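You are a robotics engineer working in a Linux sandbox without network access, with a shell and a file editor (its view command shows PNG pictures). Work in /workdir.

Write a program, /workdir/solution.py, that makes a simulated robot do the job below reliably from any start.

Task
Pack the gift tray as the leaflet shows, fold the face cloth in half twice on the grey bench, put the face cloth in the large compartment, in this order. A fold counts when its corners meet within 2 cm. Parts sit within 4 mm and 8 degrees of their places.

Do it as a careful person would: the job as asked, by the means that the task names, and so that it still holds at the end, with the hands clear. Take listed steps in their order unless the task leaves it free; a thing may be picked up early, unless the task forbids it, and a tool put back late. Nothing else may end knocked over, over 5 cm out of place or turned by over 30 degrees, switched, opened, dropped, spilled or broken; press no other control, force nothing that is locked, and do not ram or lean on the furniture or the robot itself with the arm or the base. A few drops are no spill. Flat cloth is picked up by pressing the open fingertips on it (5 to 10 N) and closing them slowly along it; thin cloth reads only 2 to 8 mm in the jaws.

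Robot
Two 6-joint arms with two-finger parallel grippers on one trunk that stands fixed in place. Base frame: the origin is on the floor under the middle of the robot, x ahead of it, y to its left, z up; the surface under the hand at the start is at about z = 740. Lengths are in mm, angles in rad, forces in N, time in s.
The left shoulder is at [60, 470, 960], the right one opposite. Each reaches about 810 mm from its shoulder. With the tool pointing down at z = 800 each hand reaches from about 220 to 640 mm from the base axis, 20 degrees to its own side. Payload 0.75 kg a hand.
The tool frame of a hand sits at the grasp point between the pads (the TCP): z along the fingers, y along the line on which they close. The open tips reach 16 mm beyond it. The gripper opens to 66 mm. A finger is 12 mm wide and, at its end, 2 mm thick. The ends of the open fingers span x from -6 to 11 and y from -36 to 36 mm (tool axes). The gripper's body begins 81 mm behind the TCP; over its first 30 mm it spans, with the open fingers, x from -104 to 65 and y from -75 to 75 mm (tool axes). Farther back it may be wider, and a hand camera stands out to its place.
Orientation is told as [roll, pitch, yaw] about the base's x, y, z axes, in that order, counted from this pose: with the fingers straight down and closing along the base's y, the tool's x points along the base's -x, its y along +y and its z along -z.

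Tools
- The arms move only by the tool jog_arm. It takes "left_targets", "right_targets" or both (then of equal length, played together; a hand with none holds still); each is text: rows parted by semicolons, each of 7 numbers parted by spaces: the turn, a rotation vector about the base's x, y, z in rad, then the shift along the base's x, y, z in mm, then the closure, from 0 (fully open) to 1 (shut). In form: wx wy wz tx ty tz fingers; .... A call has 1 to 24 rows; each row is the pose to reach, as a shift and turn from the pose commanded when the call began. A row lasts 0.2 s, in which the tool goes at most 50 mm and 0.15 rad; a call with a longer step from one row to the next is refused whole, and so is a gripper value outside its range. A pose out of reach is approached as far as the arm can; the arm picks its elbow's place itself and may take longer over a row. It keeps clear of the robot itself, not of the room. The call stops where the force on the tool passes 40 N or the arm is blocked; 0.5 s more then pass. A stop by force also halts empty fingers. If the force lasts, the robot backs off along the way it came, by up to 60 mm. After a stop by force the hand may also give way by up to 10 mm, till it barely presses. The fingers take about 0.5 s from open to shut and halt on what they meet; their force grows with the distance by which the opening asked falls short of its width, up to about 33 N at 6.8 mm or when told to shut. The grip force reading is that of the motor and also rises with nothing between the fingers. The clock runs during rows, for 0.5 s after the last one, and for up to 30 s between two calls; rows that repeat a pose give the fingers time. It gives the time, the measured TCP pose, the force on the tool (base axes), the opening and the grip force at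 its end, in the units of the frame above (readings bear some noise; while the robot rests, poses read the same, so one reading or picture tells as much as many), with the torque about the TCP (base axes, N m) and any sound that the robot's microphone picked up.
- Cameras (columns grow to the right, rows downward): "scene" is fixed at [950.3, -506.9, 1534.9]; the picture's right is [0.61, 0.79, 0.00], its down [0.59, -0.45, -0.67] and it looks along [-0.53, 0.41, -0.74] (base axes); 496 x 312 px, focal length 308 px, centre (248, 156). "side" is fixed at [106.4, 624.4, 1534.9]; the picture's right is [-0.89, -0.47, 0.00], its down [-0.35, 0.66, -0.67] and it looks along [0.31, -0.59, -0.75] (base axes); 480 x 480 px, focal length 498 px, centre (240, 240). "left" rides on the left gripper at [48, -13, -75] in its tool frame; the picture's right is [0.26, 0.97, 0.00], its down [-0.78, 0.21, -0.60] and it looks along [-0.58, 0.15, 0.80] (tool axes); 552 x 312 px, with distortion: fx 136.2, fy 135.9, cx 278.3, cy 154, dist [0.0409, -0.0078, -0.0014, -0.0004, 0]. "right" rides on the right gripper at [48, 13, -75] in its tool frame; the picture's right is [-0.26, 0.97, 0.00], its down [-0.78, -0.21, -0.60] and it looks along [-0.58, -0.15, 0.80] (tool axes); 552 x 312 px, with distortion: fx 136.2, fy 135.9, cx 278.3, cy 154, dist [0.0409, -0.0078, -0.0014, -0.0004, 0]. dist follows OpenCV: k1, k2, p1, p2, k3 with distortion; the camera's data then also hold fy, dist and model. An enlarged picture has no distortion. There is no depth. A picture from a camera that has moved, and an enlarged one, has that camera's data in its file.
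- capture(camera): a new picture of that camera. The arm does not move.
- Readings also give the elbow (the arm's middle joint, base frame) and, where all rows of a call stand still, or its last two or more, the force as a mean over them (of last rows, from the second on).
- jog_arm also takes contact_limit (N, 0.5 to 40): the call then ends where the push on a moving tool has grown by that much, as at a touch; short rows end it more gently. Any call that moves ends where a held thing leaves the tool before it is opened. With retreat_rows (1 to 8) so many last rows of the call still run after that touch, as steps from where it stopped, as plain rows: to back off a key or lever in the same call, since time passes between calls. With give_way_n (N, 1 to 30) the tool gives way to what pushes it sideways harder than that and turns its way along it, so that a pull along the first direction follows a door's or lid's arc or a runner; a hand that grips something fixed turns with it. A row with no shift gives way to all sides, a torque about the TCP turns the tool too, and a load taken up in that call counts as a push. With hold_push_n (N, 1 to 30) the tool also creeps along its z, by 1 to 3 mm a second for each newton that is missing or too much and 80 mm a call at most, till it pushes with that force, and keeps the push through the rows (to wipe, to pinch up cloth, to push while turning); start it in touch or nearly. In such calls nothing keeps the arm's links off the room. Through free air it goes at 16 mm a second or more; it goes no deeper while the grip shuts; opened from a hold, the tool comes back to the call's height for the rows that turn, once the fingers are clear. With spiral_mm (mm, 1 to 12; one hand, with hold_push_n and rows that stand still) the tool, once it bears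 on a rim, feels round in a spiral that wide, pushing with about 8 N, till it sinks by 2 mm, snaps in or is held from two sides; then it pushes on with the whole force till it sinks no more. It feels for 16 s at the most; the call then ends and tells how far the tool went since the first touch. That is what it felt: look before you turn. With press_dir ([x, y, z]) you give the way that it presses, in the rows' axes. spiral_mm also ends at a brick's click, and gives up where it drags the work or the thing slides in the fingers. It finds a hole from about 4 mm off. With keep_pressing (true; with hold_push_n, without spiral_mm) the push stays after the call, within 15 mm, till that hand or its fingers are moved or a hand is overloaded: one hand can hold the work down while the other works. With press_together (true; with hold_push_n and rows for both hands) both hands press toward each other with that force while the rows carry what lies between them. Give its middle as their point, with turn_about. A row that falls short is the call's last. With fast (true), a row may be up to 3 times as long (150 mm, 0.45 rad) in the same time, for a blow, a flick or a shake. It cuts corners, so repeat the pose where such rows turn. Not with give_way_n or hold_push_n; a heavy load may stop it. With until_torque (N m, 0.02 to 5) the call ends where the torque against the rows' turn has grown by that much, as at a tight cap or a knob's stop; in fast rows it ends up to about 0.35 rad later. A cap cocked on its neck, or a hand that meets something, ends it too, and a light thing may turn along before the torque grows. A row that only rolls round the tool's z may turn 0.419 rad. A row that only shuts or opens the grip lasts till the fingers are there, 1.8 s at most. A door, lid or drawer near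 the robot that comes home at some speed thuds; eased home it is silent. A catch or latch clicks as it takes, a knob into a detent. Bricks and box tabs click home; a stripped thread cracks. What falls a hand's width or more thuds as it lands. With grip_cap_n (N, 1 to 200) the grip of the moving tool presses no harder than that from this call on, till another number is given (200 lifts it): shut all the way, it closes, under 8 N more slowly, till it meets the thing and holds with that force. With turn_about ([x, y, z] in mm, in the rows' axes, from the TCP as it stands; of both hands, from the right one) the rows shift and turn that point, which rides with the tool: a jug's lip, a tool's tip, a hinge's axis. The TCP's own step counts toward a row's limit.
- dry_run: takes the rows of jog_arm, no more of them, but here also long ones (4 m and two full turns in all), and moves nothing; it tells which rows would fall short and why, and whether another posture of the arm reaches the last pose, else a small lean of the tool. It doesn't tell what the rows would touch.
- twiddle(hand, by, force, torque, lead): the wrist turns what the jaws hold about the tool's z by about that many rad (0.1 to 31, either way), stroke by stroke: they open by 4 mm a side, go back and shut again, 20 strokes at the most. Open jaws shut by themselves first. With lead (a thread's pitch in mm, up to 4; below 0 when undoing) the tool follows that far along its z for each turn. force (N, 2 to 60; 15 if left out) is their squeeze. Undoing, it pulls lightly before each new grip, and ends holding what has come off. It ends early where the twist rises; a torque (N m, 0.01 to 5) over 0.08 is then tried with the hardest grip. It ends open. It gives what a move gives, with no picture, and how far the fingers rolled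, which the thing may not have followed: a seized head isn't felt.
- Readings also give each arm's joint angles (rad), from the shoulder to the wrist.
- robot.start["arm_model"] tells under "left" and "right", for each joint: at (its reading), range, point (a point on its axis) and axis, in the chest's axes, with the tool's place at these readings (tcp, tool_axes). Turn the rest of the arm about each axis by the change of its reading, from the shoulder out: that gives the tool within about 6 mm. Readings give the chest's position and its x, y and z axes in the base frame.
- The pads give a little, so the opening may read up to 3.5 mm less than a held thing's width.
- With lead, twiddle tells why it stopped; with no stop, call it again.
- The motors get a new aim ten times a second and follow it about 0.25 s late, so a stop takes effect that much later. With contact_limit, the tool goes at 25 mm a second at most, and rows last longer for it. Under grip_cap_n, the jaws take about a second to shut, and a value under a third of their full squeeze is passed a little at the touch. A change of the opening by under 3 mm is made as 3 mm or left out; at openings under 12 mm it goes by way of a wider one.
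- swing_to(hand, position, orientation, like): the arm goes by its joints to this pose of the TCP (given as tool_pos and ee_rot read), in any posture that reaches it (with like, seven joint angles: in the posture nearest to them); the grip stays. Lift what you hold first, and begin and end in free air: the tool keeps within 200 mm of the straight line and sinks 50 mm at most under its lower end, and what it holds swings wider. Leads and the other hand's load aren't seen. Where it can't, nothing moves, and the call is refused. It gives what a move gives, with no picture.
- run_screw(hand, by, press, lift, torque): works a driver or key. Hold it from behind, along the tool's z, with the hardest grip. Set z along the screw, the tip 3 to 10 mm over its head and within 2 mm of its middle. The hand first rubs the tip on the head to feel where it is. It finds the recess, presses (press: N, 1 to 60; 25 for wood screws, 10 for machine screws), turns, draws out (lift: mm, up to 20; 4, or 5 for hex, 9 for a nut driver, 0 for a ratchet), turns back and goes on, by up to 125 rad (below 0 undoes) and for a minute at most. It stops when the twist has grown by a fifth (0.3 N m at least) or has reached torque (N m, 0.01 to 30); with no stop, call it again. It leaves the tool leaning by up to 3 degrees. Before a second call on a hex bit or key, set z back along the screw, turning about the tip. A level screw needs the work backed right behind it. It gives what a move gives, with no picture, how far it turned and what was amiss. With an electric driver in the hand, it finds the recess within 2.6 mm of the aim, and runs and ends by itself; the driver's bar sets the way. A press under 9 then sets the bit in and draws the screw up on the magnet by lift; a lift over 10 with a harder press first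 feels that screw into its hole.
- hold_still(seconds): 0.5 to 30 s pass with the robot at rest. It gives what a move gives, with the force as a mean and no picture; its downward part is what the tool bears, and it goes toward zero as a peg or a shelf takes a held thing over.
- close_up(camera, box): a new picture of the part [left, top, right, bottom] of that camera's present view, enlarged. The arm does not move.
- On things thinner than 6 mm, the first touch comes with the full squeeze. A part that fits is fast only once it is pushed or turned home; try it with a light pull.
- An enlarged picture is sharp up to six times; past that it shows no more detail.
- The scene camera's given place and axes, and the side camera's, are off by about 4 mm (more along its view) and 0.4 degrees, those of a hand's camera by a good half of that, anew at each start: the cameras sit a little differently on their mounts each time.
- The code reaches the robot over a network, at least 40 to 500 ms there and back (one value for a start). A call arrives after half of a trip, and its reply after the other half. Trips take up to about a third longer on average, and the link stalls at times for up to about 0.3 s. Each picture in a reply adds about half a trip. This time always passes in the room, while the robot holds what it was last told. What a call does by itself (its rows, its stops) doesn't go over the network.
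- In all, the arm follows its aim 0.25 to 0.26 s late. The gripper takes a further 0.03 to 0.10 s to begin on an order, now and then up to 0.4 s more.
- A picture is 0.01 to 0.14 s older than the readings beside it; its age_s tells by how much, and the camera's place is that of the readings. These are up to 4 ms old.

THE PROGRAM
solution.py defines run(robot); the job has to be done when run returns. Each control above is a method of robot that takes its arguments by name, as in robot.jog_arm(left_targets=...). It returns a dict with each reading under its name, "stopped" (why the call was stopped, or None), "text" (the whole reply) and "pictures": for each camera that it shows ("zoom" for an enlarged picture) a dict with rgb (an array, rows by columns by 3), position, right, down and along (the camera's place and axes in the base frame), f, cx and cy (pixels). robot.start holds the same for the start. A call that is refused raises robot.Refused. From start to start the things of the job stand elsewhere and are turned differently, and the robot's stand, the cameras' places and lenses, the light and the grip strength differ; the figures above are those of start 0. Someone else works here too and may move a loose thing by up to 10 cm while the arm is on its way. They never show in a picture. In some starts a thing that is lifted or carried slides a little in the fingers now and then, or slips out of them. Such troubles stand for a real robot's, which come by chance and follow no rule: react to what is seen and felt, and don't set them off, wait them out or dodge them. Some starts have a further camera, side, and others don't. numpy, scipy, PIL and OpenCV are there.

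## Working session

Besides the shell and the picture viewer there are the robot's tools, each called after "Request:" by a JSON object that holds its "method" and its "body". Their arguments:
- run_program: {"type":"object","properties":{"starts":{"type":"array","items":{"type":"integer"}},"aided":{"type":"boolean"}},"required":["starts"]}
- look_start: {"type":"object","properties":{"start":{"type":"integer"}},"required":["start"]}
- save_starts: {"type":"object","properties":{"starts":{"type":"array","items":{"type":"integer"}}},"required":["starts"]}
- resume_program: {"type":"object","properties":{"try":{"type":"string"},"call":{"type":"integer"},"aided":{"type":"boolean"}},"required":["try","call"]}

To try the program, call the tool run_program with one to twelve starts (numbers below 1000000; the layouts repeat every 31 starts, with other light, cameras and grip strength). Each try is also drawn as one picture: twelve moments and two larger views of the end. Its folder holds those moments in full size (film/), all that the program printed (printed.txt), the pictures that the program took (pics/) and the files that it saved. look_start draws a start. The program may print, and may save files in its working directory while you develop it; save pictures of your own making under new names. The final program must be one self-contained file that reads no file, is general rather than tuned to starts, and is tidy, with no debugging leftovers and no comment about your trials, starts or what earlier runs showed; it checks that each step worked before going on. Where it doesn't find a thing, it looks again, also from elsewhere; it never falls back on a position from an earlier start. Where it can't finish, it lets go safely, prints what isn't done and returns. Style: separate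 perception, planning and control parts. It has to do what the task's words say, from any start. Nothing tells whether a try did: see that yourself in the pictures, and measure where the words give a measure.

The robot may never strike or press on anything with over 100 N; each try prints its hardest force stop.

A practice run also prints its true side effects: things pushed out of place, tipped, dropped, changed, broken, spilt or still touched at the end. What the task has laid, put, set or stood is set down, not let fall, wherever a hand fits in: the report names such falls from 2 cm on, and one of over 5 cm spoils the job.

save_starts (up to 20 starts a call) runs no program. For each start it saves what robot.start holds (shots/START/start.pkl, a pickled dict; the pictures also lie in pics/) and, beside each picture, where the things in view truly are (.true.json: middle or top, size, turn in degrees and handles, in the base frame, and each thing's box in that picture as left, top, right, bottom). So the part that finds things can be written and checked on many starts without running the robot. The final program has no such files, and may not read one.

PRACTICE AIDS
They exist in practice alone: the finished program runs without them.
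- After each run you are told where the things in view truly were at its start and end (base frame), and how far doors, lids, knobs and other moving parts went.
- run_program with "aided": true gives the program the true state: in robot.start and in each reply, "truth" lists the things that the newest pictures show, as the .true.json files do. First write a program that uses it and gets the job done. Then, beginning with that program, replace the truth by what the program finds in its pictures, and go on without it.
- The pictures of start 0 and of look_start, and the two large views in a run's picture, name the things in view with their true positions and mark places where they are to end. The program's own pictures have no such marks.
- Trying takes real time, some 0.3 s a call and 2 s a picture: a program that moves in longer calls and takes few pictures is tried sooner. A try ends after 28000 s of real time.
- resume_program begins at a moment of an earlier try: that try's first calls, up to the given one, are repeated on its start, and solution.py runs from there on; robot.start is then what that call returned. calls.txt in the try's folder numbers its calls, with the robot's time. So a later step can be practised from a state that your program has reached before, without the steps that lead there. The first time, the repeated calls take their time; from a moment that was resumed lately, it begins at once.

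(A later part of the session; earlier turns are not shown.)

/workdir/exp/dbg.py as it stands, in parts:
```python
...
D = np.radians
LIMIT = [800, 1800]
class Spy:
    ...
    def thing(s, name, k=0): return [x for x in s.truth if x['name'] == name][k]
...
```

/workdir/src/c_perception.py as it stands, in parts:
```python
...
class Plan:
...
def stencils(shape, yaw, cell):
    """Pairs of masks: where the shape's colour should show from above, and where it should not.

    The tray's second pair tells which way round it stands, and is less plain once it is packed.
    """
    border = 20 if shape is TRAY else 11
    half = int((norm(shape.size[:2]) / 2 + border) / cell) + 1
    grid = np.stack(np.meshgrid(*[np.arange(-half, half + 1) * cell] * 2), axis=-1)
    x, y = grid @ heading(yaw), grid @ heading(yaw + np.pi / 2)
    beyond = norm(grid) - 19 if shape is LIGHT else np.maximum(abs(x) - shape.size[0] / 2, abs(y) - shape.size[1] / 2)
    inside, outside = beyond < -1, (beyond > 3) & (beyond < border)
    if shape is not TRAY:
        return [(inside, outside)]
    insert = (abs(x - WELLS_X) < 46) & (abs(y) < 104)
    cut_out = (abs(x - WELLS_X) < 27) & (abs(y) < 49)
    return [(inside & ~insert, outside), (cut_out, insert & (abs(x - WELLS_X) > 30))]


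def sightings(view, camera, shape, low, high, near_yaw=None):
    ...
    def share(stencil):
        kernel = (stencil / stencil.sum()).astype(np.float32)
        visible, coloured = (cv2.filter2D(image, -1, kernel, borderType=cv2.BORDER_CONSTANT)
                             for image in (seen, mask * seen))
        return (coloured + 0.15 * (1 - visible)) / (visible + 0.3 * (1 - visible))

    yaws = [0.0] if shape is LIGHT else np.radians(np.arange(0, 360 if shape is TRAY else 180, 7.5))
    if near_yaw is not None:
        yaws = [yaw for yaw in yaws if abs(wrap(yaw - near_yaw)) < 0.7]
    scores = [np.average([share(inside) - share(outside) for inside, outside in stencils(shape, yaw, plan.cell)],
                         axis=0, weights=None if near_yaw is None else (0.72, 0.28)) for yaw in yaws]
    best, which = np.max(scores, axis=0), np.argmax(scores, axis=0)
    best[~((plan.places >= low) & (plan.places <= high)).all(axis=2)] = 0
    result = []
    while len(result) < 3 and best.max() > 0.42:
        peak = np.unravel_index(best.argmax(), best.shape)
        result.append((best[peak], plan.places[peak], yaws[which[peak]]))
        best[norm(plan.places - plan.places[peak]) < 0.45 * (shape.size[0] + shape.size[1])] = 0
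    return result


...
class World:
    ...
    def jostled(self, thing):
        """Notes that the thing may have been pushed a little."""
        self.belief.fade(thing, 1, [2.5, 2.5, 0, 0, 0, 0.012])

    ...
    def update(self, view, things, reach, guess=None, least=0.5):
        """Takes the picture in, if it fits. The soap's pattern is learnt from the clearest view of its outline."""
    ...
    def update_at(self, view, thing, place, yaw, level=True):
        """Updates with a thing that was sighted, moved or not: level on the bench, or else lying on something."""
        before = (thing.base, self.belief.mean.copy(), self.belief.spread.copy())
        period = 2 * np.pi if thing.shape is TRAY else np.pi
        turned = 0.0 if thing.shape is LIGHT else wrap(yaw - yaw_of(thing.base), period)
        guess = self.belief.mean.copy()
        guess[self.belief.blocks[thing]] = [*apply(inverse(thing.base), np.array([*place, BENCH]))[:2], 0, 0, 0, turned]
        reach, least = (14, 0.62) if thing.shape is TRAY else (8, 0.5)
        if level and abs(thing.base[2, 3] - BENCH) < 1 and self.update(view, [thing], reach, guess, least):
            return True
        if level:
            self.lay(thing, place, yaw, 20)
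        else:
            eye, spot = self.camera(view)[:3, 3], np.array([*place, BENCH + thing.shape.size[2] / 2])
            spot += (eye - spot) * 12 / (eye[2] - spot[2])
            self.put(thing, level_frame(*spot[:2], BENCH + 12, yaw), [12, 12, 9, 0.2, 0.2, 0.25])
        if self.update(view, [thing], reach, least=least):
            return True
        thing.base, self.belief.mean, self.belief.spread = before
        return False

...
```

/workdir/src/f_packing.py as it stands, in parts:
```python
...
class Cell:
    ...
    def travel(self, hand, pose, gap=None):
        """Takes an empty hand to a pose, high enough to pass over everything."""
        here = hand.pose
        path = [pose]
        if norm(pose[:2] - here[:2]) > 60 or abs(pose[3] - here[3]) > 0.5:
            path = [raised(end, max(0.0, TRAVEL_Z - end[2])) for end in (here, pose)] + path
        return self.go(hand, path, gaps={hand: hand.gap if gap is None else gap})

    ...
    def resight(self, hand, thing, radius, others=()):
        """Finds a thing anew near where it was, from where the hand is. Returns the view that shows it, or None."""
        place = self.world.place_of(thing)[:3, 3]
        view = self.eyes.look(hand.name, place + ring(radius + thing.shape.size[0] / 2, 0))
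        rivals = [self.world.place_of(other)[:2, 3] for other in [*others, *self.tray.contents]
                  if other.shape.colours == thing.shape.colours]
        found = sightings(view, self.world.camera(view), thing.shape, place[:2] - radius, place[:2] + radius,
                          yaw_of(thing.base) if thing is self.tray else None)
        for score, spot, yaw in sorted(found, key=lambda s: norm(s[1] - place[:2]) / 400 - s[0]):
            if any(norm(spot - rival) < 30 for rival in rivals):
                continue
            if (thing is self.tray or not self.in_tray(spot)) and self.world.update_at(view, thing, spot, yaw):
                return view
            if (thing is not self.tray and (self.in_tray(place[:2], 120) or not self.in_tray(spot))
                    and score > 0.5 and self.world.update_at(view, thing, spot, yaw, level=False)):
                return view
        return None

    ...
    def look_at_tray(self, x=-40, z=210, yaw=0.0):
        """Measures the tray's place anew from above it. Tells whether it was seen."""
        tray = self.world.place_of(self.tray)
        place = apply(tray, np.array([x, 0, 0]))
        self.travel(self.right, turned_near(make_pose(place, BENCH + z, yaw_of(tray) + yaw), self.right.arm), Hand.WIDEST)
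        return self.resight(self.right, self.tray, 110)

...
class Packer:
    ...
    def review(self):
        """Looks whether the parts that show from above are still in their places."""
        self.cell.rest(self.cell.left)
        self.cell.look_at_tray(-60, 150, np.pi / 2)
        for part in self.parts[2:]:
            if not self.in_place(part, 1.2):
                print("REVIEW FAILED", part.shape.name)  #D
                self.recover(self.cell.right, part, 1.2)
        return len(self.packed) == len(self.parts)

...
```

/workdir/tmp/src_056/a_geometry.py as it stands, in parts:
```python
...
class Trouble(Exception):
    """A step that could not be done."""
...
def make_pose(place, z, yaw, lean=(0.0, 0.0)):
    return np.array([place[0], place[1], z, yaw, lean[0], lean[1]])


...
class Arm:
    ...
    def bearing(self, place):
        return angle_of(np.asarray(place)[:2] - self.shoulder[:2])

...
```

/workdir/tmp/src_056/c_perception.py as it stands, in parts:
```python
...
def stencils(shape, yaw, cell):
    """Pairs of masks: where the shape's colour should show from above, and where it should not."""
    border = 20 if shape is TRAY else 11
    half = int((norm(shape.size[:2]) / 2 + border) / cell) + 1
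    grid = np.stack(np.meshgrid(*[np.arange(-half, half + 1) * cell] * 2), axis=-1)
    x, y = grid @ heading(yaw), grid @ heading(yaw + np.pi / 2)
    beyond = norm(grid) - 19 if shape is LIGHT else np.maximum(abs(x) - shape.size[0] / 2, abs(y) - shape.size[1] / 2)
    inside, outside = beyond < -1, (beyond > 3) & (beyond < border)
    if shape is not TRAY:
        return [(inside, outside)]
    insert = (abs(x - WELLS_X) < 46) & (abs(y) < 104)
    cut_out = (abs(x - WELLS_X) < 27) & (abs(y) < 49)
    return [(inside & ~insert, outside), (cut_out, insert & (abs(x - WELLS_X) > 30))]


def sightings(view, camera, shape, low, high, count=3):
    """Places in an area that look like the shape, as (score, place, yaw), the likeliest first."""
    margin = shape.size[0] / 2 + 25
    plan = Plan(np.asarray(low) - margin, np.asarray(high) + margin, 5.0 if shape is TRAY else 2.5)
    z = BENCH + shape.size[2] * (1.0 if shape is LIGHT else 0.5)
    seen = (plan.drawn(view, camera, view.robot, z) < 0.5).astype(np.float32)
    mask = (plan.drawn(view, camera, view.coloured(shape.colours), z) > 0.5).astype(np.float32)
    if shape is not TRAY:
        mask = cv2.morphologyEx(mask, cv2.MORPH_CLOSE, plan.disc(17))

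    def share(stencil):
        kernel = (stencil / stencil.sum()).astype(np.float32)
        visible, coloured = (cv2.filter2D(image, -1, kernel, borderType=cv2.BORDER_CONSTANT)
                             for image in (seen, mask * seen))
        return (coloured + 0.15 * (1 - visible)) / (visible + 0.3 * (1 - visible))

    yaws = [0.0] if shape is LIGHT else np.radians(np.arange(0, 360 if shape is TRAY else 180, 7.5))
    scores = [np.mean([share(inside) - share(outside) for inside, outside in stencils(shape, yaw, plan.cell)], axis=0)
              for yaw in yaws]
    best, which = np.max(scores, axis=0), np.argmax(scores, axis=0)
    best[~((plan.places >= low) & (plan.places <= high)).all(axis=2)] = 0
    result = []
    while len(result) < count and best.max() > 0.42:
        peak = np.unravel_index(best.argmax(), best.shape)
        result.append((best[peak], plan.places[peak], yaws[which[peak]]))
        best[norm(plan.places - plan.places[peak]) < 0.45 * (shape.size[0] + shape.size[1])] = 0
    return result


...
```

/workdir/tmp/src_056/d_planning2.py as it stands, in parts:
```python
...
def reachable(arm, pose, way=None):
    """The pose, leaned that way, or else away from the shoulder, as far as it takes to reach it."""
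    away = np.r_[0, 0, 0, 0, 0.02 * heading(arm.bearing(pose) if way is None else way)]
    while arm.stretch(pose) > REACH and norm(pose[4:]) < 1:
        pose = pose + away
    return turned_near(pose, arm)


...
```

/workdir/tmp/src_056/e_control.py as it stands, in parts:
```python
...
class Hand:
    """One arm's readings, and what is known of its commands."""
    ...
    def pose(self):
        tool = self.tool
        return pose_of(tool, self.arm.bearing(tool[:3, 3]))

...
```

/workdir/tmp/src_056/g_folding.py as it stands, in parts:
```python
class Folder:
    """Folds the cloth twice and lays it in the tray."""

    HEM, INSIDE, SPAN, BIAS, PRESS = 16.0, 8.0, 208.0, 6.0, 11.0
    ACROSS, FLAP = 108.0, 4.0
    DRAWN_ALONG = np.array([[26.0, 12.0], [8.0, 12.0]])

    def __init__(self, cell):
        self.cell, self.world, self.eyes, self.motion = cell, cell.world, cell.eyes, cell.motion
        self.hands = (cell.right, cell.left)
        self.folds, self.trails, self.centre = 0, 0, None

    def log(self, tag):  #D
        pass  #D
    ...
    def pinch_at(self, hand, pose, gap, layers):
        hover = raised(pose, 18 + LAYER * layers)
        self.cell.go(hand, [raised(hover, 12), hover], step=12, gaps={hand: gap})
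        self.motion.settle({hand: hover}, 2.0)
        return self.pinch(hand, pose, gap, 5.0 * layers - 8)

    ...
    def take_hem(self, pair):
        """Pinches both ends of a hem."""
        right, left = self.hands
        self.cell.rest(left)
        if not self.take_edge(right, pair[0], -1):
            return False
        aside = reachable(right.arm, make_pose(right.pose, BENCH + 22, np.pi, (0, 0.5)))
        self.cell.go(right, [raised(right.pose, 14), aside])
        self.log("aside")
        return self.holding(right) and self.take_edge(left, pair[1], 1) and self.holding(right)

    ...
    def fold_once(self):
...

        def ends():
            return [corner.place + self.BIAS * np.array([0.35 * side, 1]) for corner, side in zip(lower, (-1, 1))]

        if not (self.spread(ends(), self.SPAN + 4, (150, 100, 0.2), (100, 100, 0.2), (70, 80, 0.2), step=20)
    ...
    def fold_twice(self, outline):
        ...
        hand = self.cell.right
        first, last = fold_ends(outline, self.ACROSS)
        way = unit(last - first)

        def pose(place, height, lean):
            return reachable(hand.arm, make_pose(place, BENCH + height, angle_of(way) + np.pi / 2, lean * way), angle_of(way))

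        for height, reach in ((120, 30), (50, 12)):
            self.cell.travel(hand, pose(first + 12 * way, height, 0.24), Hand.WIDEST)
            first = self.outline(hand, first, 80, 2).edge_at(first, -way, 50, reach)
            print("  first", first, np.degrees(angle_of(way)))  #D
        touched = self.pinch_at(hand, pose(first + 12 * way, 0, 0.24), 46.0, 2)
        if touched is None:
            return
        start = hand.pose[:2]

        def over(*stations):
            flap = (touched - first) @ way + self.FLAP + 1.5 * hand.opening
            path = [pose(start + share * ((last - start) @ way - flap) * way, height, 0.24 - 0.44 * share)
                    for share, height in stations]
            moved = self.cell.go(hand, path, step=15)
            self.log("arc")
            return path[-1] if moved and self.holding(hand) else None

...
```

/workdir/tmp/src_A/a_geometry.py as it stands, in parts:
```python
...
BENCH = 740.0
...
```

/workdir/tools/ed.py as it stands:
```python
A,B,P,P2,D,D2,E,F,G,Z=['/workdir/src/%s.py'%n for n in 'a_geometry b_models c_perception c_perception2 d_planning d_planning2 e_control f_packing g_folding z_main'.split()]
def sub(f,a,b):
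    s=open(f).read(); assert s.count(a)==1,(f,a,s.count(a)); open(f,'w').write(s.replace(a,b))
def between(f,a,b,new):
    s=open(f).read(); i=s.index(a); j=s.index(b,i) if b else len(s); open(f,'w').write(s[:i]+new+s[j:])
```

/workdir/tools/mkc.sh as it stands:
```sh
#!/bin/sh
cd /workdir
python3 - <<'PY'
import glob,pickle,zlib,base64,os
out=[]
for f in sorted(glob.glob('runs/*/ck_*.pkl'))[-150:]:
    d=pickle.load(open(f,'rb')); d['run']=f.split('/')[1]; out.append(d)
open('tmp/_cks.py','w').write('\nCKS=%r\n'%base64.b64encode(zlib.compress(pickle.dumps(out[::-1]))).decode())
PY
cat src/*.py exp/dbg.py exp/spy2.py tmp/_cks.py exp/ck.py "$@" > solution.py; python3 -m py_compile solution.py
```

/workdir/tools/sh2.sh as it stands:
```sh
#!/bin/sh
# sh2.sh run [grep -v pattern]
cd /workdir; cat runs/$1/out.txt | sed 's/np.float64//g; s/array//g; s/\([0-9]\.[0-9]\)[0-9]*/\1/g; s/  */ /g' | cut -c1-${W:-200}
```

```bash
cd /workdir && cat > tmp/e.py <<'EOF'
from ed import *
sub(P,'''    scores = [np.average([share(inside) - share(outside) for inside, outside in stencils(shape, yaw, plan.cell)],
                         axis=0, weights=None if near_yaw is None else (0.72, 0.28)) for yaw in yaws]
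''','''    scores = [np.mean([share(inside) - share(outside) for inside, outside in stencils(shape, yaw, plan.cell)], axis=0)
              for yaw in yaws]
''')
sub(P,'''    """Pairs of masks: where the shape's colour should show from above, and where it should not.

    The tray's second pair tells which way round it stands, and is less plain once it is packed.
    """''','''    """Pairs of masks: where the shape's colour should show from above, and where it should not."""''')
sub(P,'while len(result) < 3 and best.max() > 0.42:','while len(result) < 3 and best.max() > (0.42 if near_yaw is None else 0.33):')
sub(F,'''        rivals = [self.world''','''        if thing is self.tray and thing.contents:
            self.world.jostled(thing)
            if self.world.update(view, [thing], 8, least=0.78):
                return view
        rivals = [self.world''')
sub(F,'''        self.cell.look_at_tray(-60, 150, np.pi / 2)
        for part''','''        if not (self.cell.look_at_tray(-60, 150, np.pi / 2) or self.cell.look_at_tray()):
            raise Trouble("the tray was not seen")
        for part''')
sub(P,"reach, least = (14, 0.62) if","reach, least = (14, 0.75 if thing.contents else 0.62) if")
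EOF
PYTHONPATH=tools python3 tmp/e.py; grep -h "' tray'\]" runs/054_*/out.txt | grep -v "light\|soap\|dish\|rack" | awk '{print $6}' | sort | uniq -c | tr '\n' ' '; grep -n "aside\|FAILED\|STOP" runs/054_start38/out.txt | head -20; W=170 tools/sh2.sh 054_start40 | grep -v "fit n\| line \|NOTE" | head -70
```

```text
      1 q=[0.09]       1 q=[0.11]       1 q=[0.12]       2 q=[0.17]       2 q=[0.18]       1 q=[0.21]       1 q=[0.23]       1 q=[0.24]       1 q=[0.2]       1 q=[0.32]       1 q=[0.33]       1 q=[0.38]       2 q=[0.41]       2 q=[0.43]       1 q=[0.47]       1 q=[0.48]       1 q=[0.49]       1 q=[0.4]       1 q=[0.51]       1 q=[0.52]       1 q=[0.54]       1 q=[0.72]       1 q=[0.88]       7 q=[0.91]       2 q=[0.92]       4 q=[0.93]       2 q=[0.94]       3 q=[0.95]       4 q=[0.97]       6 q=[0.98]      12 q=[0.99]       7 q=[0.9]       9 q=[1.] 48:STOP 68 stopped in row 2 (right hand): the force on the tool changed by as much as was asked; the commanded pose now lies on the row's line, as far along as the tool got
235:STOP 281 stopped in row 1 (left hand): the force on the tool changed by as much as was asked; the commanded pose now lies on the row's line, as far along as the tool got
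290:aside    n357 t446 [[449, 115, 749], [390, 28, 743], [483, -89, 764], [519, 110, 744]] 0.34 796.0 | r [476.5 -92.9 759.3] o3.7 Fz-5
297:FAILED   n369 t462 [[447, 116, 748], [390, 28, 743], [482, -90, 767], [520, 104, 755]] 0.34 795.0 | l [517.7 100.3 739.8] o7.1 Fz11 | r [475.9 -93.6 761.7] o3.7 Fz-3
300:FAILED   n372 t466 [[447, 116, 748], [390, 28, 743], [461, -124, 745], [520, 104, 755]] 0.37 794.0 | l [517.7 100.3 739.8] o6.8 Fz9 | r [474.9 -94.5 827.9] o45.2 Fz-5
312:aside    n400 t512 [[447, 115, 746], [389, 28, 743], [475, -105, 767], [541, 106, 754]] 0.38 790.0 | r [ 469.2 -109.6  760.6] o3.7 Fz-4
319:FAILED   n412 t534 [[448, 115, 746], [389, 28, 743], [475, -105, 770], [539, 97, 763]] 0.37 791.0 | l [539.9  97.8 739. ] o7.1 Fz9 | r [ 469.  -109.7  763.7] o3.7 Fz-2
322:FAILED   n415 t538 [[448, 115, 746], [390, 28, 743], [466, -133, 743], [539, 98, 763]] 0.42 791.0 | l [539.9  97.8 739. ] o6.8 Fz9 | r [ 470.6 -112.1  828. ] o45.2 Fz-4
333:aside    n441 t580 [[455, 106, 746], [387, 27, 743], [464, -123, 796], [562, 76, 754]] 0.42 801.0 | r [ 457.4 -126.8  790.2] o3.7 Fz-5
339:FAILED   n452 t596 [[454, 106, 746], [387, 27, 743], [467, -122, 803], [556, 74, 761]] 0.41 807.0 | l [557.   73.2 739. ] o7.1 Fz10 | r [ 462.  -125.4  797.5] o3.7 Fz-3
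342:FAILED   n456 t602 [[454, 107, 745], [387, 27, 743], [459, -154, 743], [555, 74, 786]] 0.45 788.0 | l [556.7  74.  763.7] o2.7 Fz-4 | r [ 460.7 -126.1  834.1] o44.5 Fz-6
362:aside    n502 t675 [[405, 76, 743], [291, 48, 744], [402, -132, 808], [525, 46, 751]] 0.54 813.0 | r [ 398.1 -133.8  802.3] o3.4 Fz-5
 cloth beside 81 2354
down n24 t40 [[516, 13, 743], [414, -31, 743], [496, -185, 743], [597, 5, 744]] 0.3 792.0 | r [471.4 -30.1 756.5] o40.0 Fz6
down n25 t40 [[516, 13, 743], [414, -31, 743], [496, -185, 743], [597, 5, 744]] 0.3 791.0 | r [470.9 -29.8 755.4] o40.0 Fz6
down n26 t42 [[516, 13, 743], [414, -31, 743], [496, -185, 743], [597, 5, 744]] 0.3 791.0 | r [471.2 -29.5 755.4] o40.0 Fz6
down n27 t43 [[516, 13, 743], [414, -31, 743], [496, -185, 743], [597, 5, 744]] 0.3 791.0 | r [472.9 -29.1 753.4] o40.1 Fz8
pinched n29 t51 [[522, 15, 743], [417, -33, 743], [505, -173, 743], [602, 3, 745]] 0.3 794.0 | r [473. -29.3 751. ] o8.1 Fz9
dragged n30 t53 [[547, 20, 743], [450, -89, 760], [496, -150, 743], [636, 2, 744]] 0.3 802.0 | r [557.4 -29.2 777.3] o7.9 Fz2
open n31 t55 [[547, 22, 743], [449, -89, 757], [497, -150, 743], [637, 2, 744]] 0.3 796.0 | r [560.8 -28.5 780.9] o60.4 Fz2
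free n32 t57 [[547, 22, 743], [449, -89, 757], [497, -150, 743], [637, 2, 744]] 0.3 796.0 | r [559.6 -32.3 834.9] o60.4 Fz-4
LOST soap dish [559.5 -32.3 834.9 0.8 0.3 0.2] 60.4
 cloth beside 43 1752
down n44 t76 [[547, 22, 743], [448, -89, 756], [497, -150, 743], [637, 2, 744]] 0.3 787.0 | r [499.6 -38. 758.9] o40.0 Fz2
down n45 t77 [[547, 22, 743], [448, -90, 756], [497, -150, 743], [637, 2, 744]] 0.3 785.0 | r [500.5 -38.7 754.1] o40.0 Fz4
down n46 t78 [[546, 23, 743], [448, -90, 757], [496, -150, 743], [637, 2, 744]] 0.3 784.0 | r [501.5 -35.8 751.7] o40.0 Fz3
pinched n48 t86 [[545, 30, 743], [448, -93, 758], [497, -150, 743], [637, 2, 744]] 0.4 783.0 | r [501.7 -36.7 748.1] o4.7 Fz7
dragged n49 t88 [[546, 76, 743], [521, -81, 743], [540, -131, 743], [696, 0, 744]] 0.3 801.0 | r [592.9 -33.2 784.9] o4.2 Fz1
open n50 t100 [[546, 77, 743], [521, -86, 744], [543, -135, 743], [697, 0, 744]] 0.3 797.0 | r [594.8 -32.8 782.4] o60.2 Fz1
free n51 t101 [[546, 77, 743], [520, -85, 745], [543, -136, 743], [697, 0, 744]] 0.3 799.0 | r [591.4 -36. 840.9] o60.2 Fz-3
LOST soap dish [591.4 -36.0 840.9 0.7 0.3 0.3] 60.2
 cloth beside 301 3914
down n64 t124 [[548, 78, 743], [519, -85, 744], [543, -137, 743], [699, -2, 744]] 0.3 786.0 | r [584.5 -3.8 755.5] o40.0 Fz4
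down n65 t125 [[551, 80, 743], [519, -85, 744], [543, -137, 743], [701, -2, 744]] 0.3 787.0 | r [583.6 -2.5 752.6] o40.0 Fz6
down n66 t126 [[552, 81, 743], [519, -85, 744], [543, -137, 743], [701, -3, 744]] 0.3 787.0 | r [584.6 -2. 752.1] o40.0 Fz8
down n67 t127 [[552, 81, 743], [519, -85, 744], [543, -137, 743], [701, -3, 744]] 0.3 787.0 | r [583.7 -2.1 751.5] o40.0 Fz9
pinched n69 t133 [[552, 65, 743], [518, -85, 744], [543, -138, 743], [701, -3, 744]] 0.3 795.0 | r [583.5 -2.2 749. ] o0.0 Fz8
open n70 t136 [[562, 96, 743], [520, -89, 744], [544, -139, 743], [702, -3, 744]] 0.4 798.0 | r [583.7 -2.2 750.1] o60.0 Fz1
free n71 t138 [[560, 94, 743], [520, -89, 744], [544, -139, 743], [702, -3, 744]] 0.4 798.0 | r [584.9 -2.6 808.1] o60.0 Fz-5
LOST soap dish [ 302.7 248.0 1033.6 0. 0.1 0.0] 66.0
 cloth beside 284 4205
down n85 t164 [[560, 94, 743], [520, -89, 744], [544, -139, 743], [702, -3, 744]] 0.4 798.0 | r [580.7 -2.6 756.2] o39.9 Fz3
down n86 t165 [[560, 94, 743], [520, -89, 744], [544, -139, 743], [702, -3, 744]] 0.4 797.0 | r [581.7 -2. 753.7] o39.9 Fz4
down n87 t166 [[560, 94, 743], [520, -89, 744], [544, -139, 743], [702, -3, 744]] 0.4 797.0 | r [583. -1.1 750.9] o39.9 Fz5
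down n88 t168 [[561, 95, 743], [520, -89, 744], [544, -139, 743], [702, -3, 744]] 0.4 797.0 | r [583.9 0.4 749.3] o39.8 Fz6
pinched n90 t177 [[560, 84, 743], [519, -89, 744], [544, -139, 743], [702, -3, 744]] 0.3 797.0 | r [583.8 0.1 746.9] o0.0 Fz6
open n91 t190 [[573, 81, 743], [520, -90, 743], [543, -140, 743], [711, -12, 744]] 0.3 798.0 | r [583.1 0.8 746.9] o60.4 Fz0
free n92 t192 [[573, 81, 743], [520, -90, 743], [543, -140, 743], [711, -11, 744]] 0.4 798.0 | r [581.3 -1.5 808.6] o60.4 Fz-4
LOST soap dish [ 297.4 246.8 1031.3 -0.0 0.1 0.0] 66.0
 cloth beside 79 3524
down n106 t218 [[573, 81, 743], [520, -90, 743], [543, -140, 743], [711, -12, 744]] 0.4 786.0 | r [593.2 -28.1 754.4] o40.4 Fz5
down n107 t219 [[573, 81, 743], [520, -91, 743], [543, -140, 743], [711, -12, 744]] 0.4 787.0 | r [595.5 -27.5 753.2] o40.4 Fz4
down n108 t220 [[573, 81, 743], [520, -91, 743], [543, -140, 743], [711, -12, 744]] 0.4 785.0 | r [595.3 -27.7 749.2] o40.4 Fz7
down n109 t221 [[573, 81, 743], [520, -91, 743], [543, -140, 743], [711, -12, 744]] 0.4 786.0 | r [594.9 -27.4 749.8] o40.4 Fz8
pinched n111 t230 [[574, 82, 743], [520, -91, 744], [543, -140, 743], [711, -11, 744]] 0.4 788.0 | r [596.6 -30.1 747.2] o3.0 Fz6
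dragged n113 t234 [[632, 37, 743], [580, -68, 743], [575, -117, 743], [716, -13, 743]] 0.2 820.0 | r [672.8 -31.8 788.1] o3.0 Fz-5
open n114 t236 [[630, 44, 743], [580, -71, 743], [575, -117, 743], [716, -13, 743]] 0.3 814.0 | r [672.3 -33.1 788. ] o60.0 Fz-6
free n115 t238 [[630, 45, 743], [579, -70, 743], [575, -117, 743], [716, -13, 743]] 0.3 815.0 | r [677.1 -30.2 860.4] o60.0 Fz-4
LOST soap dish [ 305.5 246.6 1029.4 -0. 0.1 0.0] 66.0
 cloth beside 361 3735
TROUBLE the soap dish is out of reach
END n131 t265 [[630, 45, 743], [579, -70, 743], [575, -117, 743], [716, -13, 743]] 0.3 815.0
real 450 sim 265
```

```bash
cd /workdir && cat > tmp/e.py <<'EOF'
from ed import *
sub(G,'''    HEM, INSIDE, SPAN, BIAS, PRESS = 16.0, 8.0, 208.0, 6.0, 11.0
    ACROSS, FLAP = 108.0, 4.0
''','''    HEM, INSIDE, SPAN, PRESS = 16.0, 8.0, 208.0, 11.0
    ACROSS, BITE, FLAP = 70.0, 17.0, 10.0
    BIAS = np.array([[3.5, 10.5], [4.5, 10.5]])
''')
sub(G,'''        def ends():
            return [corner.place + self.BIAS * np.array([0.35 * side, 1]) for corner, side in zip(lower, (-1, 1))]
''','''        def ends():
            return self.BIAS + [corner.place for corner in lower]
''')
sub(G,'''        aside = reachable(right.arm, make_pose(right.pose, BENCH + 22, np.pi, (0, 0.5)))
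''','''        yaw = min(np.pi, right.arm.bearing(right.pose) + 2.15)
        aside = reachable(right.arm, make_pose(right.pose, BENCH + 22, yaw, (0, 0.5)))
''')
sub(G,'''            self.cell.travel(hand, pose(first + 12 * way, height, 0.24), Hand.WIDEST)''','''            self.cell.travel(hand, pose(first + self.BITE * way, height, 0.21), Hand.WIDEST)''')
sub(G,'''self.pinch_at(hand, pose(first + 12 * way, 0, 0.24), 46.0, 2)''','''self.pinch_at(hand, pose(first + self.BITE * way, 0, 0.21), 54.0, 2)''')
sub(G,'''            flap = (touched - first) @ way + self.FLAP + 1.5 * hand.opening
            path = [pose(start + share * ((last - start) @ way - flap) * way, height, 0.24 - 0.44 * share)
''','''            flap = (touched - first) @ way + self.FLAP + 25 * (pose(last - 30 * way, 26, -0.2)[4:] @ way - 0.1)
            print("  flap", flap, (touched - first) @ way, hand.opening)  #D
            path = [pose(start + share * ((last - start) @ way - flap) * way, height, 0.21 - 0.41 * share)
''')
EOF
PYTHONPATH=tools python3 tmp/e.py; sed -i 's/LIMIT = \[800, 1800\]/LIMIT = [800, 1100]/' exp/dbg.py; sed -i 's/\[-150:\]/[-12:]/' tools/mkc.sh; tools/mkc.sh exp/g1.py; for r in runs/054_*; do grep -h "^  first\|^  last\|^arc\|^open" $r/out.txt | tail -7 | sed 's/\[\[.*\]\] //' | cut -c1-110 | tr '\n' '#' | sed 's/  */ /g' | cut -c1-420; echo; done | head -4
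```

```text
open n347 t545 0.51 770.0 | l [407.3 77.3 756.3] o29.6 Fz1 | r [ 417.8 -130.5 756.9] o30.4 Fz1# first [ 365.16 -176.95] 91.81033876400004# first [ 365.16 -176.72] 91.81033876400004#arc n364 t580 0.29 868.0 | l [ 298.2 247.4 1031.4] o29.6 Fz-0 | r [361.8 -25.7 850.4] o4.4 Fz1# last [356.68 91.38]#arc n366 t583 [423, 94, 744] rel 0.26 787.0 SPREAD 24 | l [ 298.8 247.3 1031.5] o29.6 Fz0 | r [360.4 65#open n367 t585 [423

open n383 t619 0.51 775.0 | l [395.3 144.9 757.7] o30.4 Fz2 | r [387.1 -62.9 758.6] o30.3 Fz3# first [331.69 -99.93] 86.37632145244145# first [331.69 -99.95] 86.37632145244145#arc n402 t652 0.28 870.0 | r [338. 48. 849.7] o7.8 Fz1# last [348.44 164.61]#arc n404 t656 [412, 165, 744] rel 0.24 791.0 SPREAD 58 | r [347.3 128.4 766.9] o7.1 Fz4#open n405 t658 [411, 165, 744] rel 0.24 801.0 SPREAD 13 | r [347.8 139.9 770.1]
```

Request:
{"method": "run_program", "body": {"starts": [31,33,68,39,41,43,44,45,46,48,52,53], "aided": true}}

```text
start 31: the program ran to its end; ended at 655 s after 428 calls; force stops 0; side effects: face cloth is still touched; picture: runs/057_start31/film.png
truly, at the start (base frame, mm): soap dish middle [383.0, 130.0, 749.0], turned 165.0 degrees; slatted rack middle [374.0, 367.0, 751.0], turned 26.0 degrees; guest soap middle [593.0, 173.0, 751.0], turned 94.0 degrees; tea light middle [515.0, 264.0, 752.0], turned -93.0 degrees; tea light middle [345.0, 278.0, 752.0], turned 81.0 degrees; face cloth middle [447.0, -53.0, 761.0], its own corners [[482.0, 15.0, 743.0], [397.0, -35.0, 743.0], [407.0, -193.0, 743.0], [554.0, -18.0, 744.0]], 35% lying open; grey bench top [682.0, -52.0, 740.0], turned -90.0 degrees; large compartment top [527.0, -352.0, 744.0], turned -90.0 degrees
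truly, at the end (base frame, mm): soap dish middle [385.0, -351.0, 753.0], turned 90.0 degrees; slatted rack middle [383.0, -353.0, 759.0], turned -90.0 degrees; guest soap middle [382.0, -354.0, 782.0], turned 90.0 degrees; tea light middle [383.0, -273.0, 756.0], turned -122.0 degrees; tea light middle [384.0, -433.0, 756.0], turned 51.0 degrees; face cloth middle [524.0, -244.0, 782.0], its own corners [[588.0, -194.0, 743.0], [592.0, -189.0, 763.0], [590.0, -181.0, 752.0], [584.0, -191.0, 747.0]], 22% lying open; grey bench top [682.0, -52.0, 740.0], turned -90.0 degrees; large compartment top [527.0, -352.0, 744.0], turned -90.0 degrees; gift tray middle [477.0, -352.0, 754.0], turned -90.0 degrees; gift leaflet middle [811.0, -33.0, 873.0], turned -81.0 degrees

start 33: the program ran to its end; ended at 760 s after 506 calls; force stops 0; side effects: none; picture: runs/057_start33/film.png
truly, at the start (base frame, mm): soap dish middle [332.0, 244.0, 749.0], turned 38.0 degrees; slatted rack middle [315.0, 426.0, 751.0], turned 102.0 degrees; guest soap middle [497.0, 172.0, 751.0], turned -167.0 degrees; tea light middle [480.0, 304.0, 752.0], turned 33.0 degrees; tea light middle [517.0, 377.0, 752.0], turned 45.0 degrees; face cloth middle [439.0, -68.0, 761.0], its own corners [[454.0, 7.0, 746.0], [382.0, -65.0, 743.0], [433.0, -209.0, 743.0], [532.0, -2.0, 744.0]], 34% lying open; grey bench top [632.0, -52.0, 740.0], turned -90.0 degrees; large compartment top [477.0, -352.0, 744.0], turned -90.0 degrees; gift tray middle [427.0, -352.0, 754.0], turned -90.0 degrees
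truly, at the end (base frame, mm): soap dish middle [329.0, -354.0, 753.0], turned -90.0 degrees; slatted rack middle [331.0, -358.0, 759.0], turned 89.0 degrees; guest soap middle [329.0, -357.0, 782.0], turned 90.0 degrees; tea light middle [329.0, -435.0, 756.0], turned 3.0 degrees; tea light middle [330.0, -275.0, 756.0], turned -15.0 degrees; face cloth middle [347.0, 14.0, 753.0], its own corners [[417.0, 68.0, 743.0], [419.0, 69.0, 763.0], [423.0, 72.0, 753.0], [414.0, 73.0, 749.0]], 27% lying open; grey bench top [632.0, -52.0, 740.0], turned -90.0 degrees; large compartment top [473.0, -354.0, 744.0], turned -90.0 degrees; gift tray middle [423.0, -354.0, 754.0], turned -90.0 degrees

start 68: the program ran to its end; ended at 651 s after 427 calls; force stops 0; side effects: none; picture: runs/057_start68/film.png
truly, at the start (base frame, mm): soap dish middle [443.0, 152.0, 749.0], turned -110.0 degrees; slatted rack middle [340.0, 263.0, 751.0], turned -92.0 degrees; guest soap middle [519.0, 275.0, 751.0], turned -11.0 degrees; tea light middle [498.0, 359.0, 752.0], turned 132.0 degrees; tea light middle [503.0, 432.0, 752.0], turned 67.0 degrees; face cloth middle [460.0, -46.0, 762.0], its own corners [[503.0, 3.0, 743.0], [407.0, -23.0, 743.0], [407.0, -186.0, 743.0], [539.0, -3.0, 743.0]], 33% lying open; grey bench top [682.0, -52.0, 740.0], turned -90.0 degrees; large compartment top [527.0, -352.0, 744.0], turned -90.0 degrees; gift tray middle [477.0, -352.0, 754.0], turned -90.0 degrees
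truly, at the end (base frame, mm): soap dish middle [383.0, -353.0, 753.0], turned -90.0 degrees; slatted rack middle [383.0, -354.0, 759.0], turned -90.0 degrees; guest soap middle [384.0, -355.0, 782.0], turned -90.0 degrees; tea light middle [384.0, -431.0, 756.0], turned 66.0 degrees; tea light middle [385.0, -273.0, 756.0], turned 8.0 degrees; face cloth middle [527.0, -355.0, 757.0], its own corners [[594.0, -290.0, 748.0], [595.0, -297.0, 767.0], [591.0, -285.0, 760.0], [591.0, -287.0, 754.0]], 27% lying open; grey bench top [682.0, -52.0, 740.0], turned -90.0 degrees; large compartment top [527.0, -352.0, 744.0], turned -90.0 degrees; gift tray middle [477.0, -352.0, 754.0], turned -90.0 degrees

start 39: the program ran to its end; ended at 684 s after 579 calls; force stops 0; side effects: face cloth is still touched; picture: runs/057_start39/film.png
truly, at the start (base frame, mm): soap dish middle [316.0, -28.0, 749.0], turned 107.0 degrees; slatted rack middle [354.0, 198.0, 751.0], turned 121.0 degrees; guest soap middle [535.0, 95.0, 751.0], turned 73.0 degrees; tea light middle [620.0, 286.0, 752.0], turned -39.0 degrees; tea light middle [402.0, 27.0, 752.0], turned 39.0 degrees; face cloth middle [431.0, -125.0, 762.0], its own corners [[456.0, -53.0, 747.0], [377.0, -116.0, 743.0], [407.0, -265.0, 743.0], [523.0, -68.0, 744.0]], 33% lying open; grey bench top [632.0, -102.0, 740.0], turned -90.0 degrees; large compartment top [477.0, -402.0, 744.0], turned -90.0 degrees; gift tray middle [427.0, -402.0, 754.0], turned -90.0 degrees; gift leaflet middle [756.0, -147.0, 873.0], turned -81.0 degrees
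truly, at the end (base frame, mm): soap dish middle [325.0, -407.0, 753.0], turned 90.0 degrees; slatted rack middle [326.0, -407.0, 759.0], turned 89.0 degrees; guest soap middle [323.0, -408.0, 782.0], turned 90.0 degrees; tea light middle [325.0, -327.0, 756.0], turned -100.0 degrees; tea light middle [326.0, -486.0, 756.0], turned -114.0 degrees; face cloth middle [457.0, -171.0, 763.0], its own corners [[514.0, -103.0, 743.0], [513.0, -103.0, 763.0], [512.0, -93.0, 757.0], [507.0, -102.0, 749.0]], 24% lying open; grey bench top [632.0, -102.0, 740.0], turned -90.0 degrees; large compartment top [468.0, -406.0, 744.0], turned -90.0 degrees; gift tray middle [418.0, -406.0, 754.0], turned -90.0 degrees; gift leaflet middle [756.0, -147.0, 873.0], turned -81.0 degrees

start 41: the program ran to its end; ended at 634 s after 446 calls; force stops 0; side effects: none; picture: runs/057_start41/film.png
truly, at the start (base frame, mm): soap dish middle [321.0, 80.0, 749.0], turned -39.0 degrees; slatted rack middle [342.0, 378.0, 751.0], turned 63.0 degrees; guest soap middle [438.0, 294.0, 751.0], turned -176.0 degrees; tea light middle [539.0, 431.0, 752.0], turned 85.0 degrees; tea light middle [344.0, 278.0, 752.0], turned 116.0 degrees; face cloth middle [441.0, -60.0, 762.0], its own corners [[445.0, 18.0, 748.0], [388.0, -65.0, 743.0], [463.0, -201.0, 743.0], [512.0, 20.0, 744.0]], 33% lying open; grey bench top [632.0, -52.0, 740.0], turned -90.0 degrees; large compartment top [477.0, -352.0, 744.0], turned -90.0 degrees; gift tray middle [427.0, -352.0, 754.0], turned -90.0 degrees
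truly, at the end (base frame, mm): soap dish middle [327.0, -354.0, 753.0], turned -90.0 degrees; slatted rack middle [327.0, -356.0, 759.0], turned -91.0 degrees; guest soap middle [326.0, -357.0, 782.0], turned 89.0 degrees; tea light middle [328.0, -275.0, 756.0], turned 112.0 degrees; tea light middle [326.0, -434.0, 756.0], turned 87.0 degrees; face cloth middle [469.0, -351.0, 757.0], its own corners [[537.0, -293.0, 748.0], [542.0, -294.0, 768.0], [530.0, -275.0, 760.0], [541.0, -296.0, 754.0]], 27% lying open; grey bench top [632.0, -52.0, 740.0], turned -90.0 degrees; large compartment top [471.0, -355.0, 744.0], turned -90.0 degrees; gift tray middle [421.0, -354.0, 754.0], turned -90.0 degrees

start 43: the program ran to its end; ended at 567 s after 399 calls; force stops 0; side effects: none; picture: runs/057_start43/film.png
truly, at the start (base frame, mm): soap dish middle [387.0, 22.0, 749.0], turned -8.0 degrees; slatted rack middle [424.0, 271.0, 751.0], turned -164.0 degrees; guest soap middle [395.0, 113.0, 751.0], turned 79.0 degrees; tea light middle [575.0, 26.0, 752.0], turned 81.0 degrees; tea light middle [581.0, 264.0, 752.0], turned 93.0 degrees; face cloth middle [522.0, -113.0, 762.0], its own corners [[543.0, -42.0, 748.0], [466.0, -111.0, 743.0], [516.0, -254.0, 743.0], [605.0, -50.0, 746.0]], 33% lying open; grey bench top [682.0, -152.0, 740.0], turned -90.0 degrees; large compartment top [527.0, -452.0, 744.0], turned -90.0 degrees; gift tray middle [477.0, -452.0, 754.0], turned -90.0 degrees
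truly, at the end (base frame, mm): soap dish middle [383.0, -454.0, 753.0], turned 90.0 degrees; slatted rack middle [384.0, -454.0, 759.0], turned 90.0 degrees; guest soap middle [384.0, -453.0, 782.0], turned 90.0 degrees; tea light middle [384.0, -374.0, 756.0], turned 51.0 degrees; tea light middle [383.0, -533.0, 756.0], turned -57.0 degrees; face cloth middle [532.0, -451.0, 757.0], its own corners [[599.0, -391.0, 747.0], [602.0, -392.0, 767.0], [600.0, -384.0, 758.0], [593.0, -384.0, 754.0]], 26% lying open; grey bench top [682.0, -152.0, 740.0], turned -90.0 degrees; large compartment top [527.0, -453.0, 744.0], turned -90.0 degrees; gift tray middle [477.0, -453.0, 754.0], turned -90.0 degrees

start 44: the program ran to its end; ended at 789 s after 449 calls; force stops 0; side effects: face cloth is still touched; picture: runs/057_start44/film.png
truly, at the start (base frame, mm): soap dish middle [351.0, 146.0, 749.0], turned -165.0 degrees; slatted rack middle [507.0, 177.0, 751.0], turned 100.0 degrees; guest soap middle [541.0, 319.0, 751.0], turned -126.0 degrees; tea light middle [429.0, 360.0, 752.0], turned -122.0 degrees; tea light middle [338.0, -3.0, 752.0], turned 3.0 degrees; face cloth middle [408.0, -130.0, 760.0], its own corners [[426.0, -57.0, 749.0], [350.0, -125.0, 743.0], [396.0, -271.0, 743.0], [487.0, -63.0, 745.0]], 34% lying open; grey bench top [632.0, -102.0, 740.0], turned -90.0 degrees; large compartment top [477.0, -402.0, 744.0], turned -90.0 degrees; gift tray middle [427.0, -402.0, 754.0], turned -90.0 degrees; gift leaflet middle [701.0, -41.0, 873.0], turned -97.0 degrees
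truly, at the end (base frame, mm): soap dish middle [328.0, -402.0, 753.0], turned 89.0 degrees; slatted rack middle [327.0, -402.0, 759.0], turned 90.0 degrees; guest soap middle [328.0, -403.0, 782.0], turned 88.0 degrees; tea light middle [329.0, -323.0, 756.0], turned 178.0 degrees; tea light middle [327.0, -483.0, 756.0], turned -148.0 degrees; face cloth middle [349.0, -19.0, 778.0], its own corners [[411.0, 78.0, 744.0], [389.0, -75.0, 847.0], [420.0, -16.0, 861.0], [411.0, 81.0, 756.0]], 28% lying open; grey bench top [632.0, -102.0, 740.0], turned -90.0 degrees; large compartment top [473.0, -404.0, 744.0], turned -90.0 degrees; gift leaflet middle [701.0, -41.0, 873.0], turned -97.0 degrees; gift tray middle [423.0, -403.0, 754.0], turned -90.0 degrees

start 45: the program ran to its end; ended at 566 s after 410 calls; force stops 0; side effects: none; picture: runs/057_start45/film.png
truly, at the start (base frame, mm): soap dish middle [422.0, 76.0, 749.0], turned -70.0 degrees; slatted rack middle [348.0, 407.0, 751.0], turned -141.0 degrees; guest soap middle [584.0, 315.0, 751.0], turned 39.0 degrees; tea light middle [414.0, 229.0, 752.0], turned -108.0 degrees; tea light middle [451.0, 541.0, 752.0], turned 50.0 degrees; face cloth middle [582.0, 4.0, 763.0], its own corners [[588.0, 81.0, 746.0], [537.0, -4.0, 743.0], [613.0, -132.0, 743.0], [651.0, 85.0, 744.0]], 31% lying open; grey bench top [682.0, -2.0, 740.0], turned -90.0 degrees; large compartment top [527.0, -302.0, 744.0], turned -90.0 degrees; gift tray middle [477.0, -302.0, 754.0], turned -90.0 degrees
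truly, at the end (base frame, mm): soap dish middle [384.0, -304.0, 753.0], turned -90.0 degrees; slatted rack middle [384.0, -305.0, 759.0], turned 90.0 degrees; guest soap middle [384.0, -304.0, 782.0], turned 90.0 degrees; tea light middle [383.0, -382.0, 756.0], turned -137.0 degrees; tea light middle [384.0, -224.0, 756.0], turned -9.0 degrees; face cloth middle [530.0, -303.0, 757.0], its own corners [[594.0, -237.0, 747.0], [599.0, -247.0, 769.0], [596.0, -234.0, 760.0], [590.0, -232.0, 756.0]], 27% lying open; grey bench top [682.0, -2.0, 740.0], turned -90.0 degrees; large compartment top [527.0, -302.0, 744.0], turned -90.0 degrees; gift tray middle [477.0, -302.0, 754.0], turned -90.0 degrees

start 46: the program ran to its end; ended at 578 s after 409 calls; force stops 0; side effects: none; picture: runs/057_start46/film.png
truly, at the start (base frame, mm): soap dish middle [567.0, 146.0, 749.0], turned -96.0 degrees; slatted rack middle [327.0, 319.0, 751.0], turned -70.0 degrees; guest soap middle [325.0, 197.0, 751.0], turned -11.0 degrees; tea light middle [463.0, 209.0, 752.0], turned 17.0 degrees; tea light middle [519.0, 443.0, 752.0], turned 109.0 degrees; face cloth middle [430.0, -28.0, 762.0], its own corners [[434.0, 53.0, 749.0], [376.0, -32.0, 743.0], [452.0, -168.0, 743.0], [499.0, 48.0, 745.0]], 33% lying open; grey bench top [632.0, -52.0, 740.0], turned -90.0 degrees; large compartment top [477.0, -352.0, 744.0], turned -90.0 degrees; gift tray middle [427.0, -352.0, 754.0], turned -90.0 degrees
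truly, at the end (base frame, mm): soap dish middle [335.0, -350.0, 753.0], turned 90.0 degrees; slatted rack middle [336.0, -351.0, 759.0], turned -91.0 degrees; guest soap middle [336.0, -350.0, 782.0], turned -90.0 degrees; tea light middle [337.0, -431.0, 756.0], turned -12.0 degrees; tea light middle [336.0, -272.0, 756.0], turned 48.0 degrees; face cloth middle [480.0, -348.0, 757.0], its own corners [[551.0, -292.0, 747.0], [550.0, -291.0, 768.0], [552.0, -282.0, 761.0], [546.0, -284.0, 752.0]], 27% lying open; grey bench top [632.0, -52.0, 740.0], turned -90.0 degrees; large compartment top [479.0, -351.0, 744.0], turned -90.0 degrees; gift tray middle [429.0, -351.0, 754.0], turned -90.0 degrees

start 48: the program ran to its end; ended at 675 s after 524 calls; force stops 0; side effects: face cloth is still touched; picture: runs/057_start48/film.png
truly, at the start (base frame, mm): soap dish middle [379.0, 116.0, 749.0], turned -85.0 degrees; slatted rack middle [579.0, 144.0, 751.0], turned -46.0 degrees; guest soap middle [327.0, 271.0, 751.0], turned -138.0 degrees; tea light middle [536.0, 360.0, 752.0], turned 98.0 degrees; tea light middle [508.0, 261.0, 752.0], turned 3.0 degrees; face cloth middle [512.0, -18.0, 760.0], its own corners [[496.0, 57.0, 743.0], [458.0, -31.0, 743.0], [549.0, -155.0, 743.0], [570.0, 74.0, 743.0]], 33% lying open; grey bench top [682.0, -52.0, 740.0], turned -90.0 degrees; large compartment top [527.0, -352.0, 744.0], turned -90.0 degrees; gift tray middle [477.0, -352.0, 754.0], turned -90.0 degrees
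truly, at the end (base frame, mm): soap dish middle [384.0, -354.0, 753.0], turned -90.0 degrees; slatted rack middle [383.0, -356.0, 759.0], turned -90.0 degrees; guest soap middle [383.0, -356.0, 782.0], turned 90.0 degrees; tea light middle [384.0, -274.0, 756.0], turned 40.0 degrees; tea light middle [383.0, -433.0, 756.0], turned -27.0 degrees; face cloth middle [509.0, -122.0, 759.0], its own corners [[564.0, -52.0, 743.0], [563.0, -53.0, 765.0], [561.0, -44.0, 756.0], [566.0, -56.0, 749.0]], 24% lying open; grey bench top [682.0, -52.0, 740.0], turned -90.0 degrees; large compartment top [527.0, -353.0, 744.0], turned -90.0 degrees; gift tray middle [477.0, -353.0, 754.0], turned -90.0 degrees; gift leaflet middle [793.0, -30.0, 873.0], turned -97.0 degrees

start 52: the program ran to its end; ended at 549 s after 429 calls; force stops 0; side effects: none; picture: runs/057_start52/film.png
truly, at the start (base frame, mm): soap dish middle [291.0, 317.0, 749.0], turned 97.0 degrees; slatted rack middle [424.0, 365.0, 751.0], turned -14.0 degrees; guest soap middle [508.0, 270.0, 751.0], turned -166.0 degrees; tea light middle [290.0, 114.0, 752.0], turned -175.0 degrees; tea light middle [362.0, 540.0, 752.0], turned 62.0 degrees; face cloth middle [446.0, 38.0, 762.0], its own corners [[481.0, 110.0, 743.0], [399.0, 52.0, 743.0], [407.0, -98.0, 743.0], [548.0, 76.0, 745.0]], 32% lying open; grey bench top [632.0, -2.0, 740.0], turned -90.0 degrees; large compartment top [477.0, -302.0, 744.0], turned -90.0 degrees; gift tray middle [427.0, -302.0, 754.0], turned -90.0 degrees
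truly, at the end (base frame, mm): soap dish middle [329.0, -305.0, 753.0], turned 90.0 degrees; slatted rack middle [327.0, -305.0, 759.0], turned -90.0 degrees; guest soap middle [328.0, -305.0, 782.0], turned 90.0 degrees; tea light middle [328.0, -384.0, 756.0], turned -146.0 degrees; tea light middle [329.0, -225.0, 756.0], turned -28.0 degrees; face cloth middle [470.0, -300.0, 757.0], its own corners [[538.0, -235.0, 748.0], [550.0, -248.0, 766.0], [529.0, -226.0, 761.0], [532.0, -240.0, 753.0]], 28% lying open; grey bench top [632.0, -2.0, 740.0], turned -90.0 degrees; large compartment top [472.0, -304.0, 744.0], turned -90.0 degrees; gift tray middle [422.0, -304.0, 754.0], turned -90.0 degrees

start 53: the program ran to its end; ended at 592 s after 417 calls; force stops 0; side effects: none; picture: runs/057_start53/film.png
truly, at the start (base frame, mm): soap dish middle [571.0, 346.0, 749.0], turned -11.0 degrees; slatted rack middle [412.0, 249.0, 751.0], turned -47.0 degrees; guest soap middle [560.0, 172.0, 751.0], turned -84.0 degrees; tea light middle [282.0, 209.0, 752.0], turned 53.0 degrees; tea light middle [315.0, 94.0, 752.0], turned 150.0 degrees; face cloth middle [431.0, -80.0, 761.0], its own corners [[456.0, -9.0, 748.0], [376.0, -70.0, 743.0], [413.0, -221.0, 743.0], [528.0, -25.0, 744.0]], 34% lying open; grey bench top [632.0, -102.0, 740.0], turned -90.0 degrees; large compartment top [477.0, -402.0, 744.0], turned -90.0 degrees; gift tray middle [427.0, -402.0, 754.0], turned -90.0 degrees
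truly, at the end (base frame, mm): soap dish middle [332.0, -404.0, 753.0], turned -90.0 degrees; slatted rack middle [332.0, -403.0, 759.0], turned -91.0 degrees; guest soap middle [332.0, -403.0, 782.0], turned -90.0 degrees; tea light middle [333.0, -323.0, 756.0], turned 54.0 degrees; tea light middle [334.0, -482.0, 756.0], turned 2.0 degrees; face cloth middle [472.0, -397.0, 757.0], its own corners [[536.0, -334.0, 747.0], [544.0, -338.0, 766.0], [532.0, -321.0, 759.0], [536.0, -335.0, 753.0]], 27% lying open; grey bench top [632.0, -102.0, 740.0], turned -90.0 degrees; large compartment top [477.0, -402.0, 744.0], turned -90.0 degrees; gift tray middle [427.0, -402.0, 754.0], turned -90.0 degrees
```

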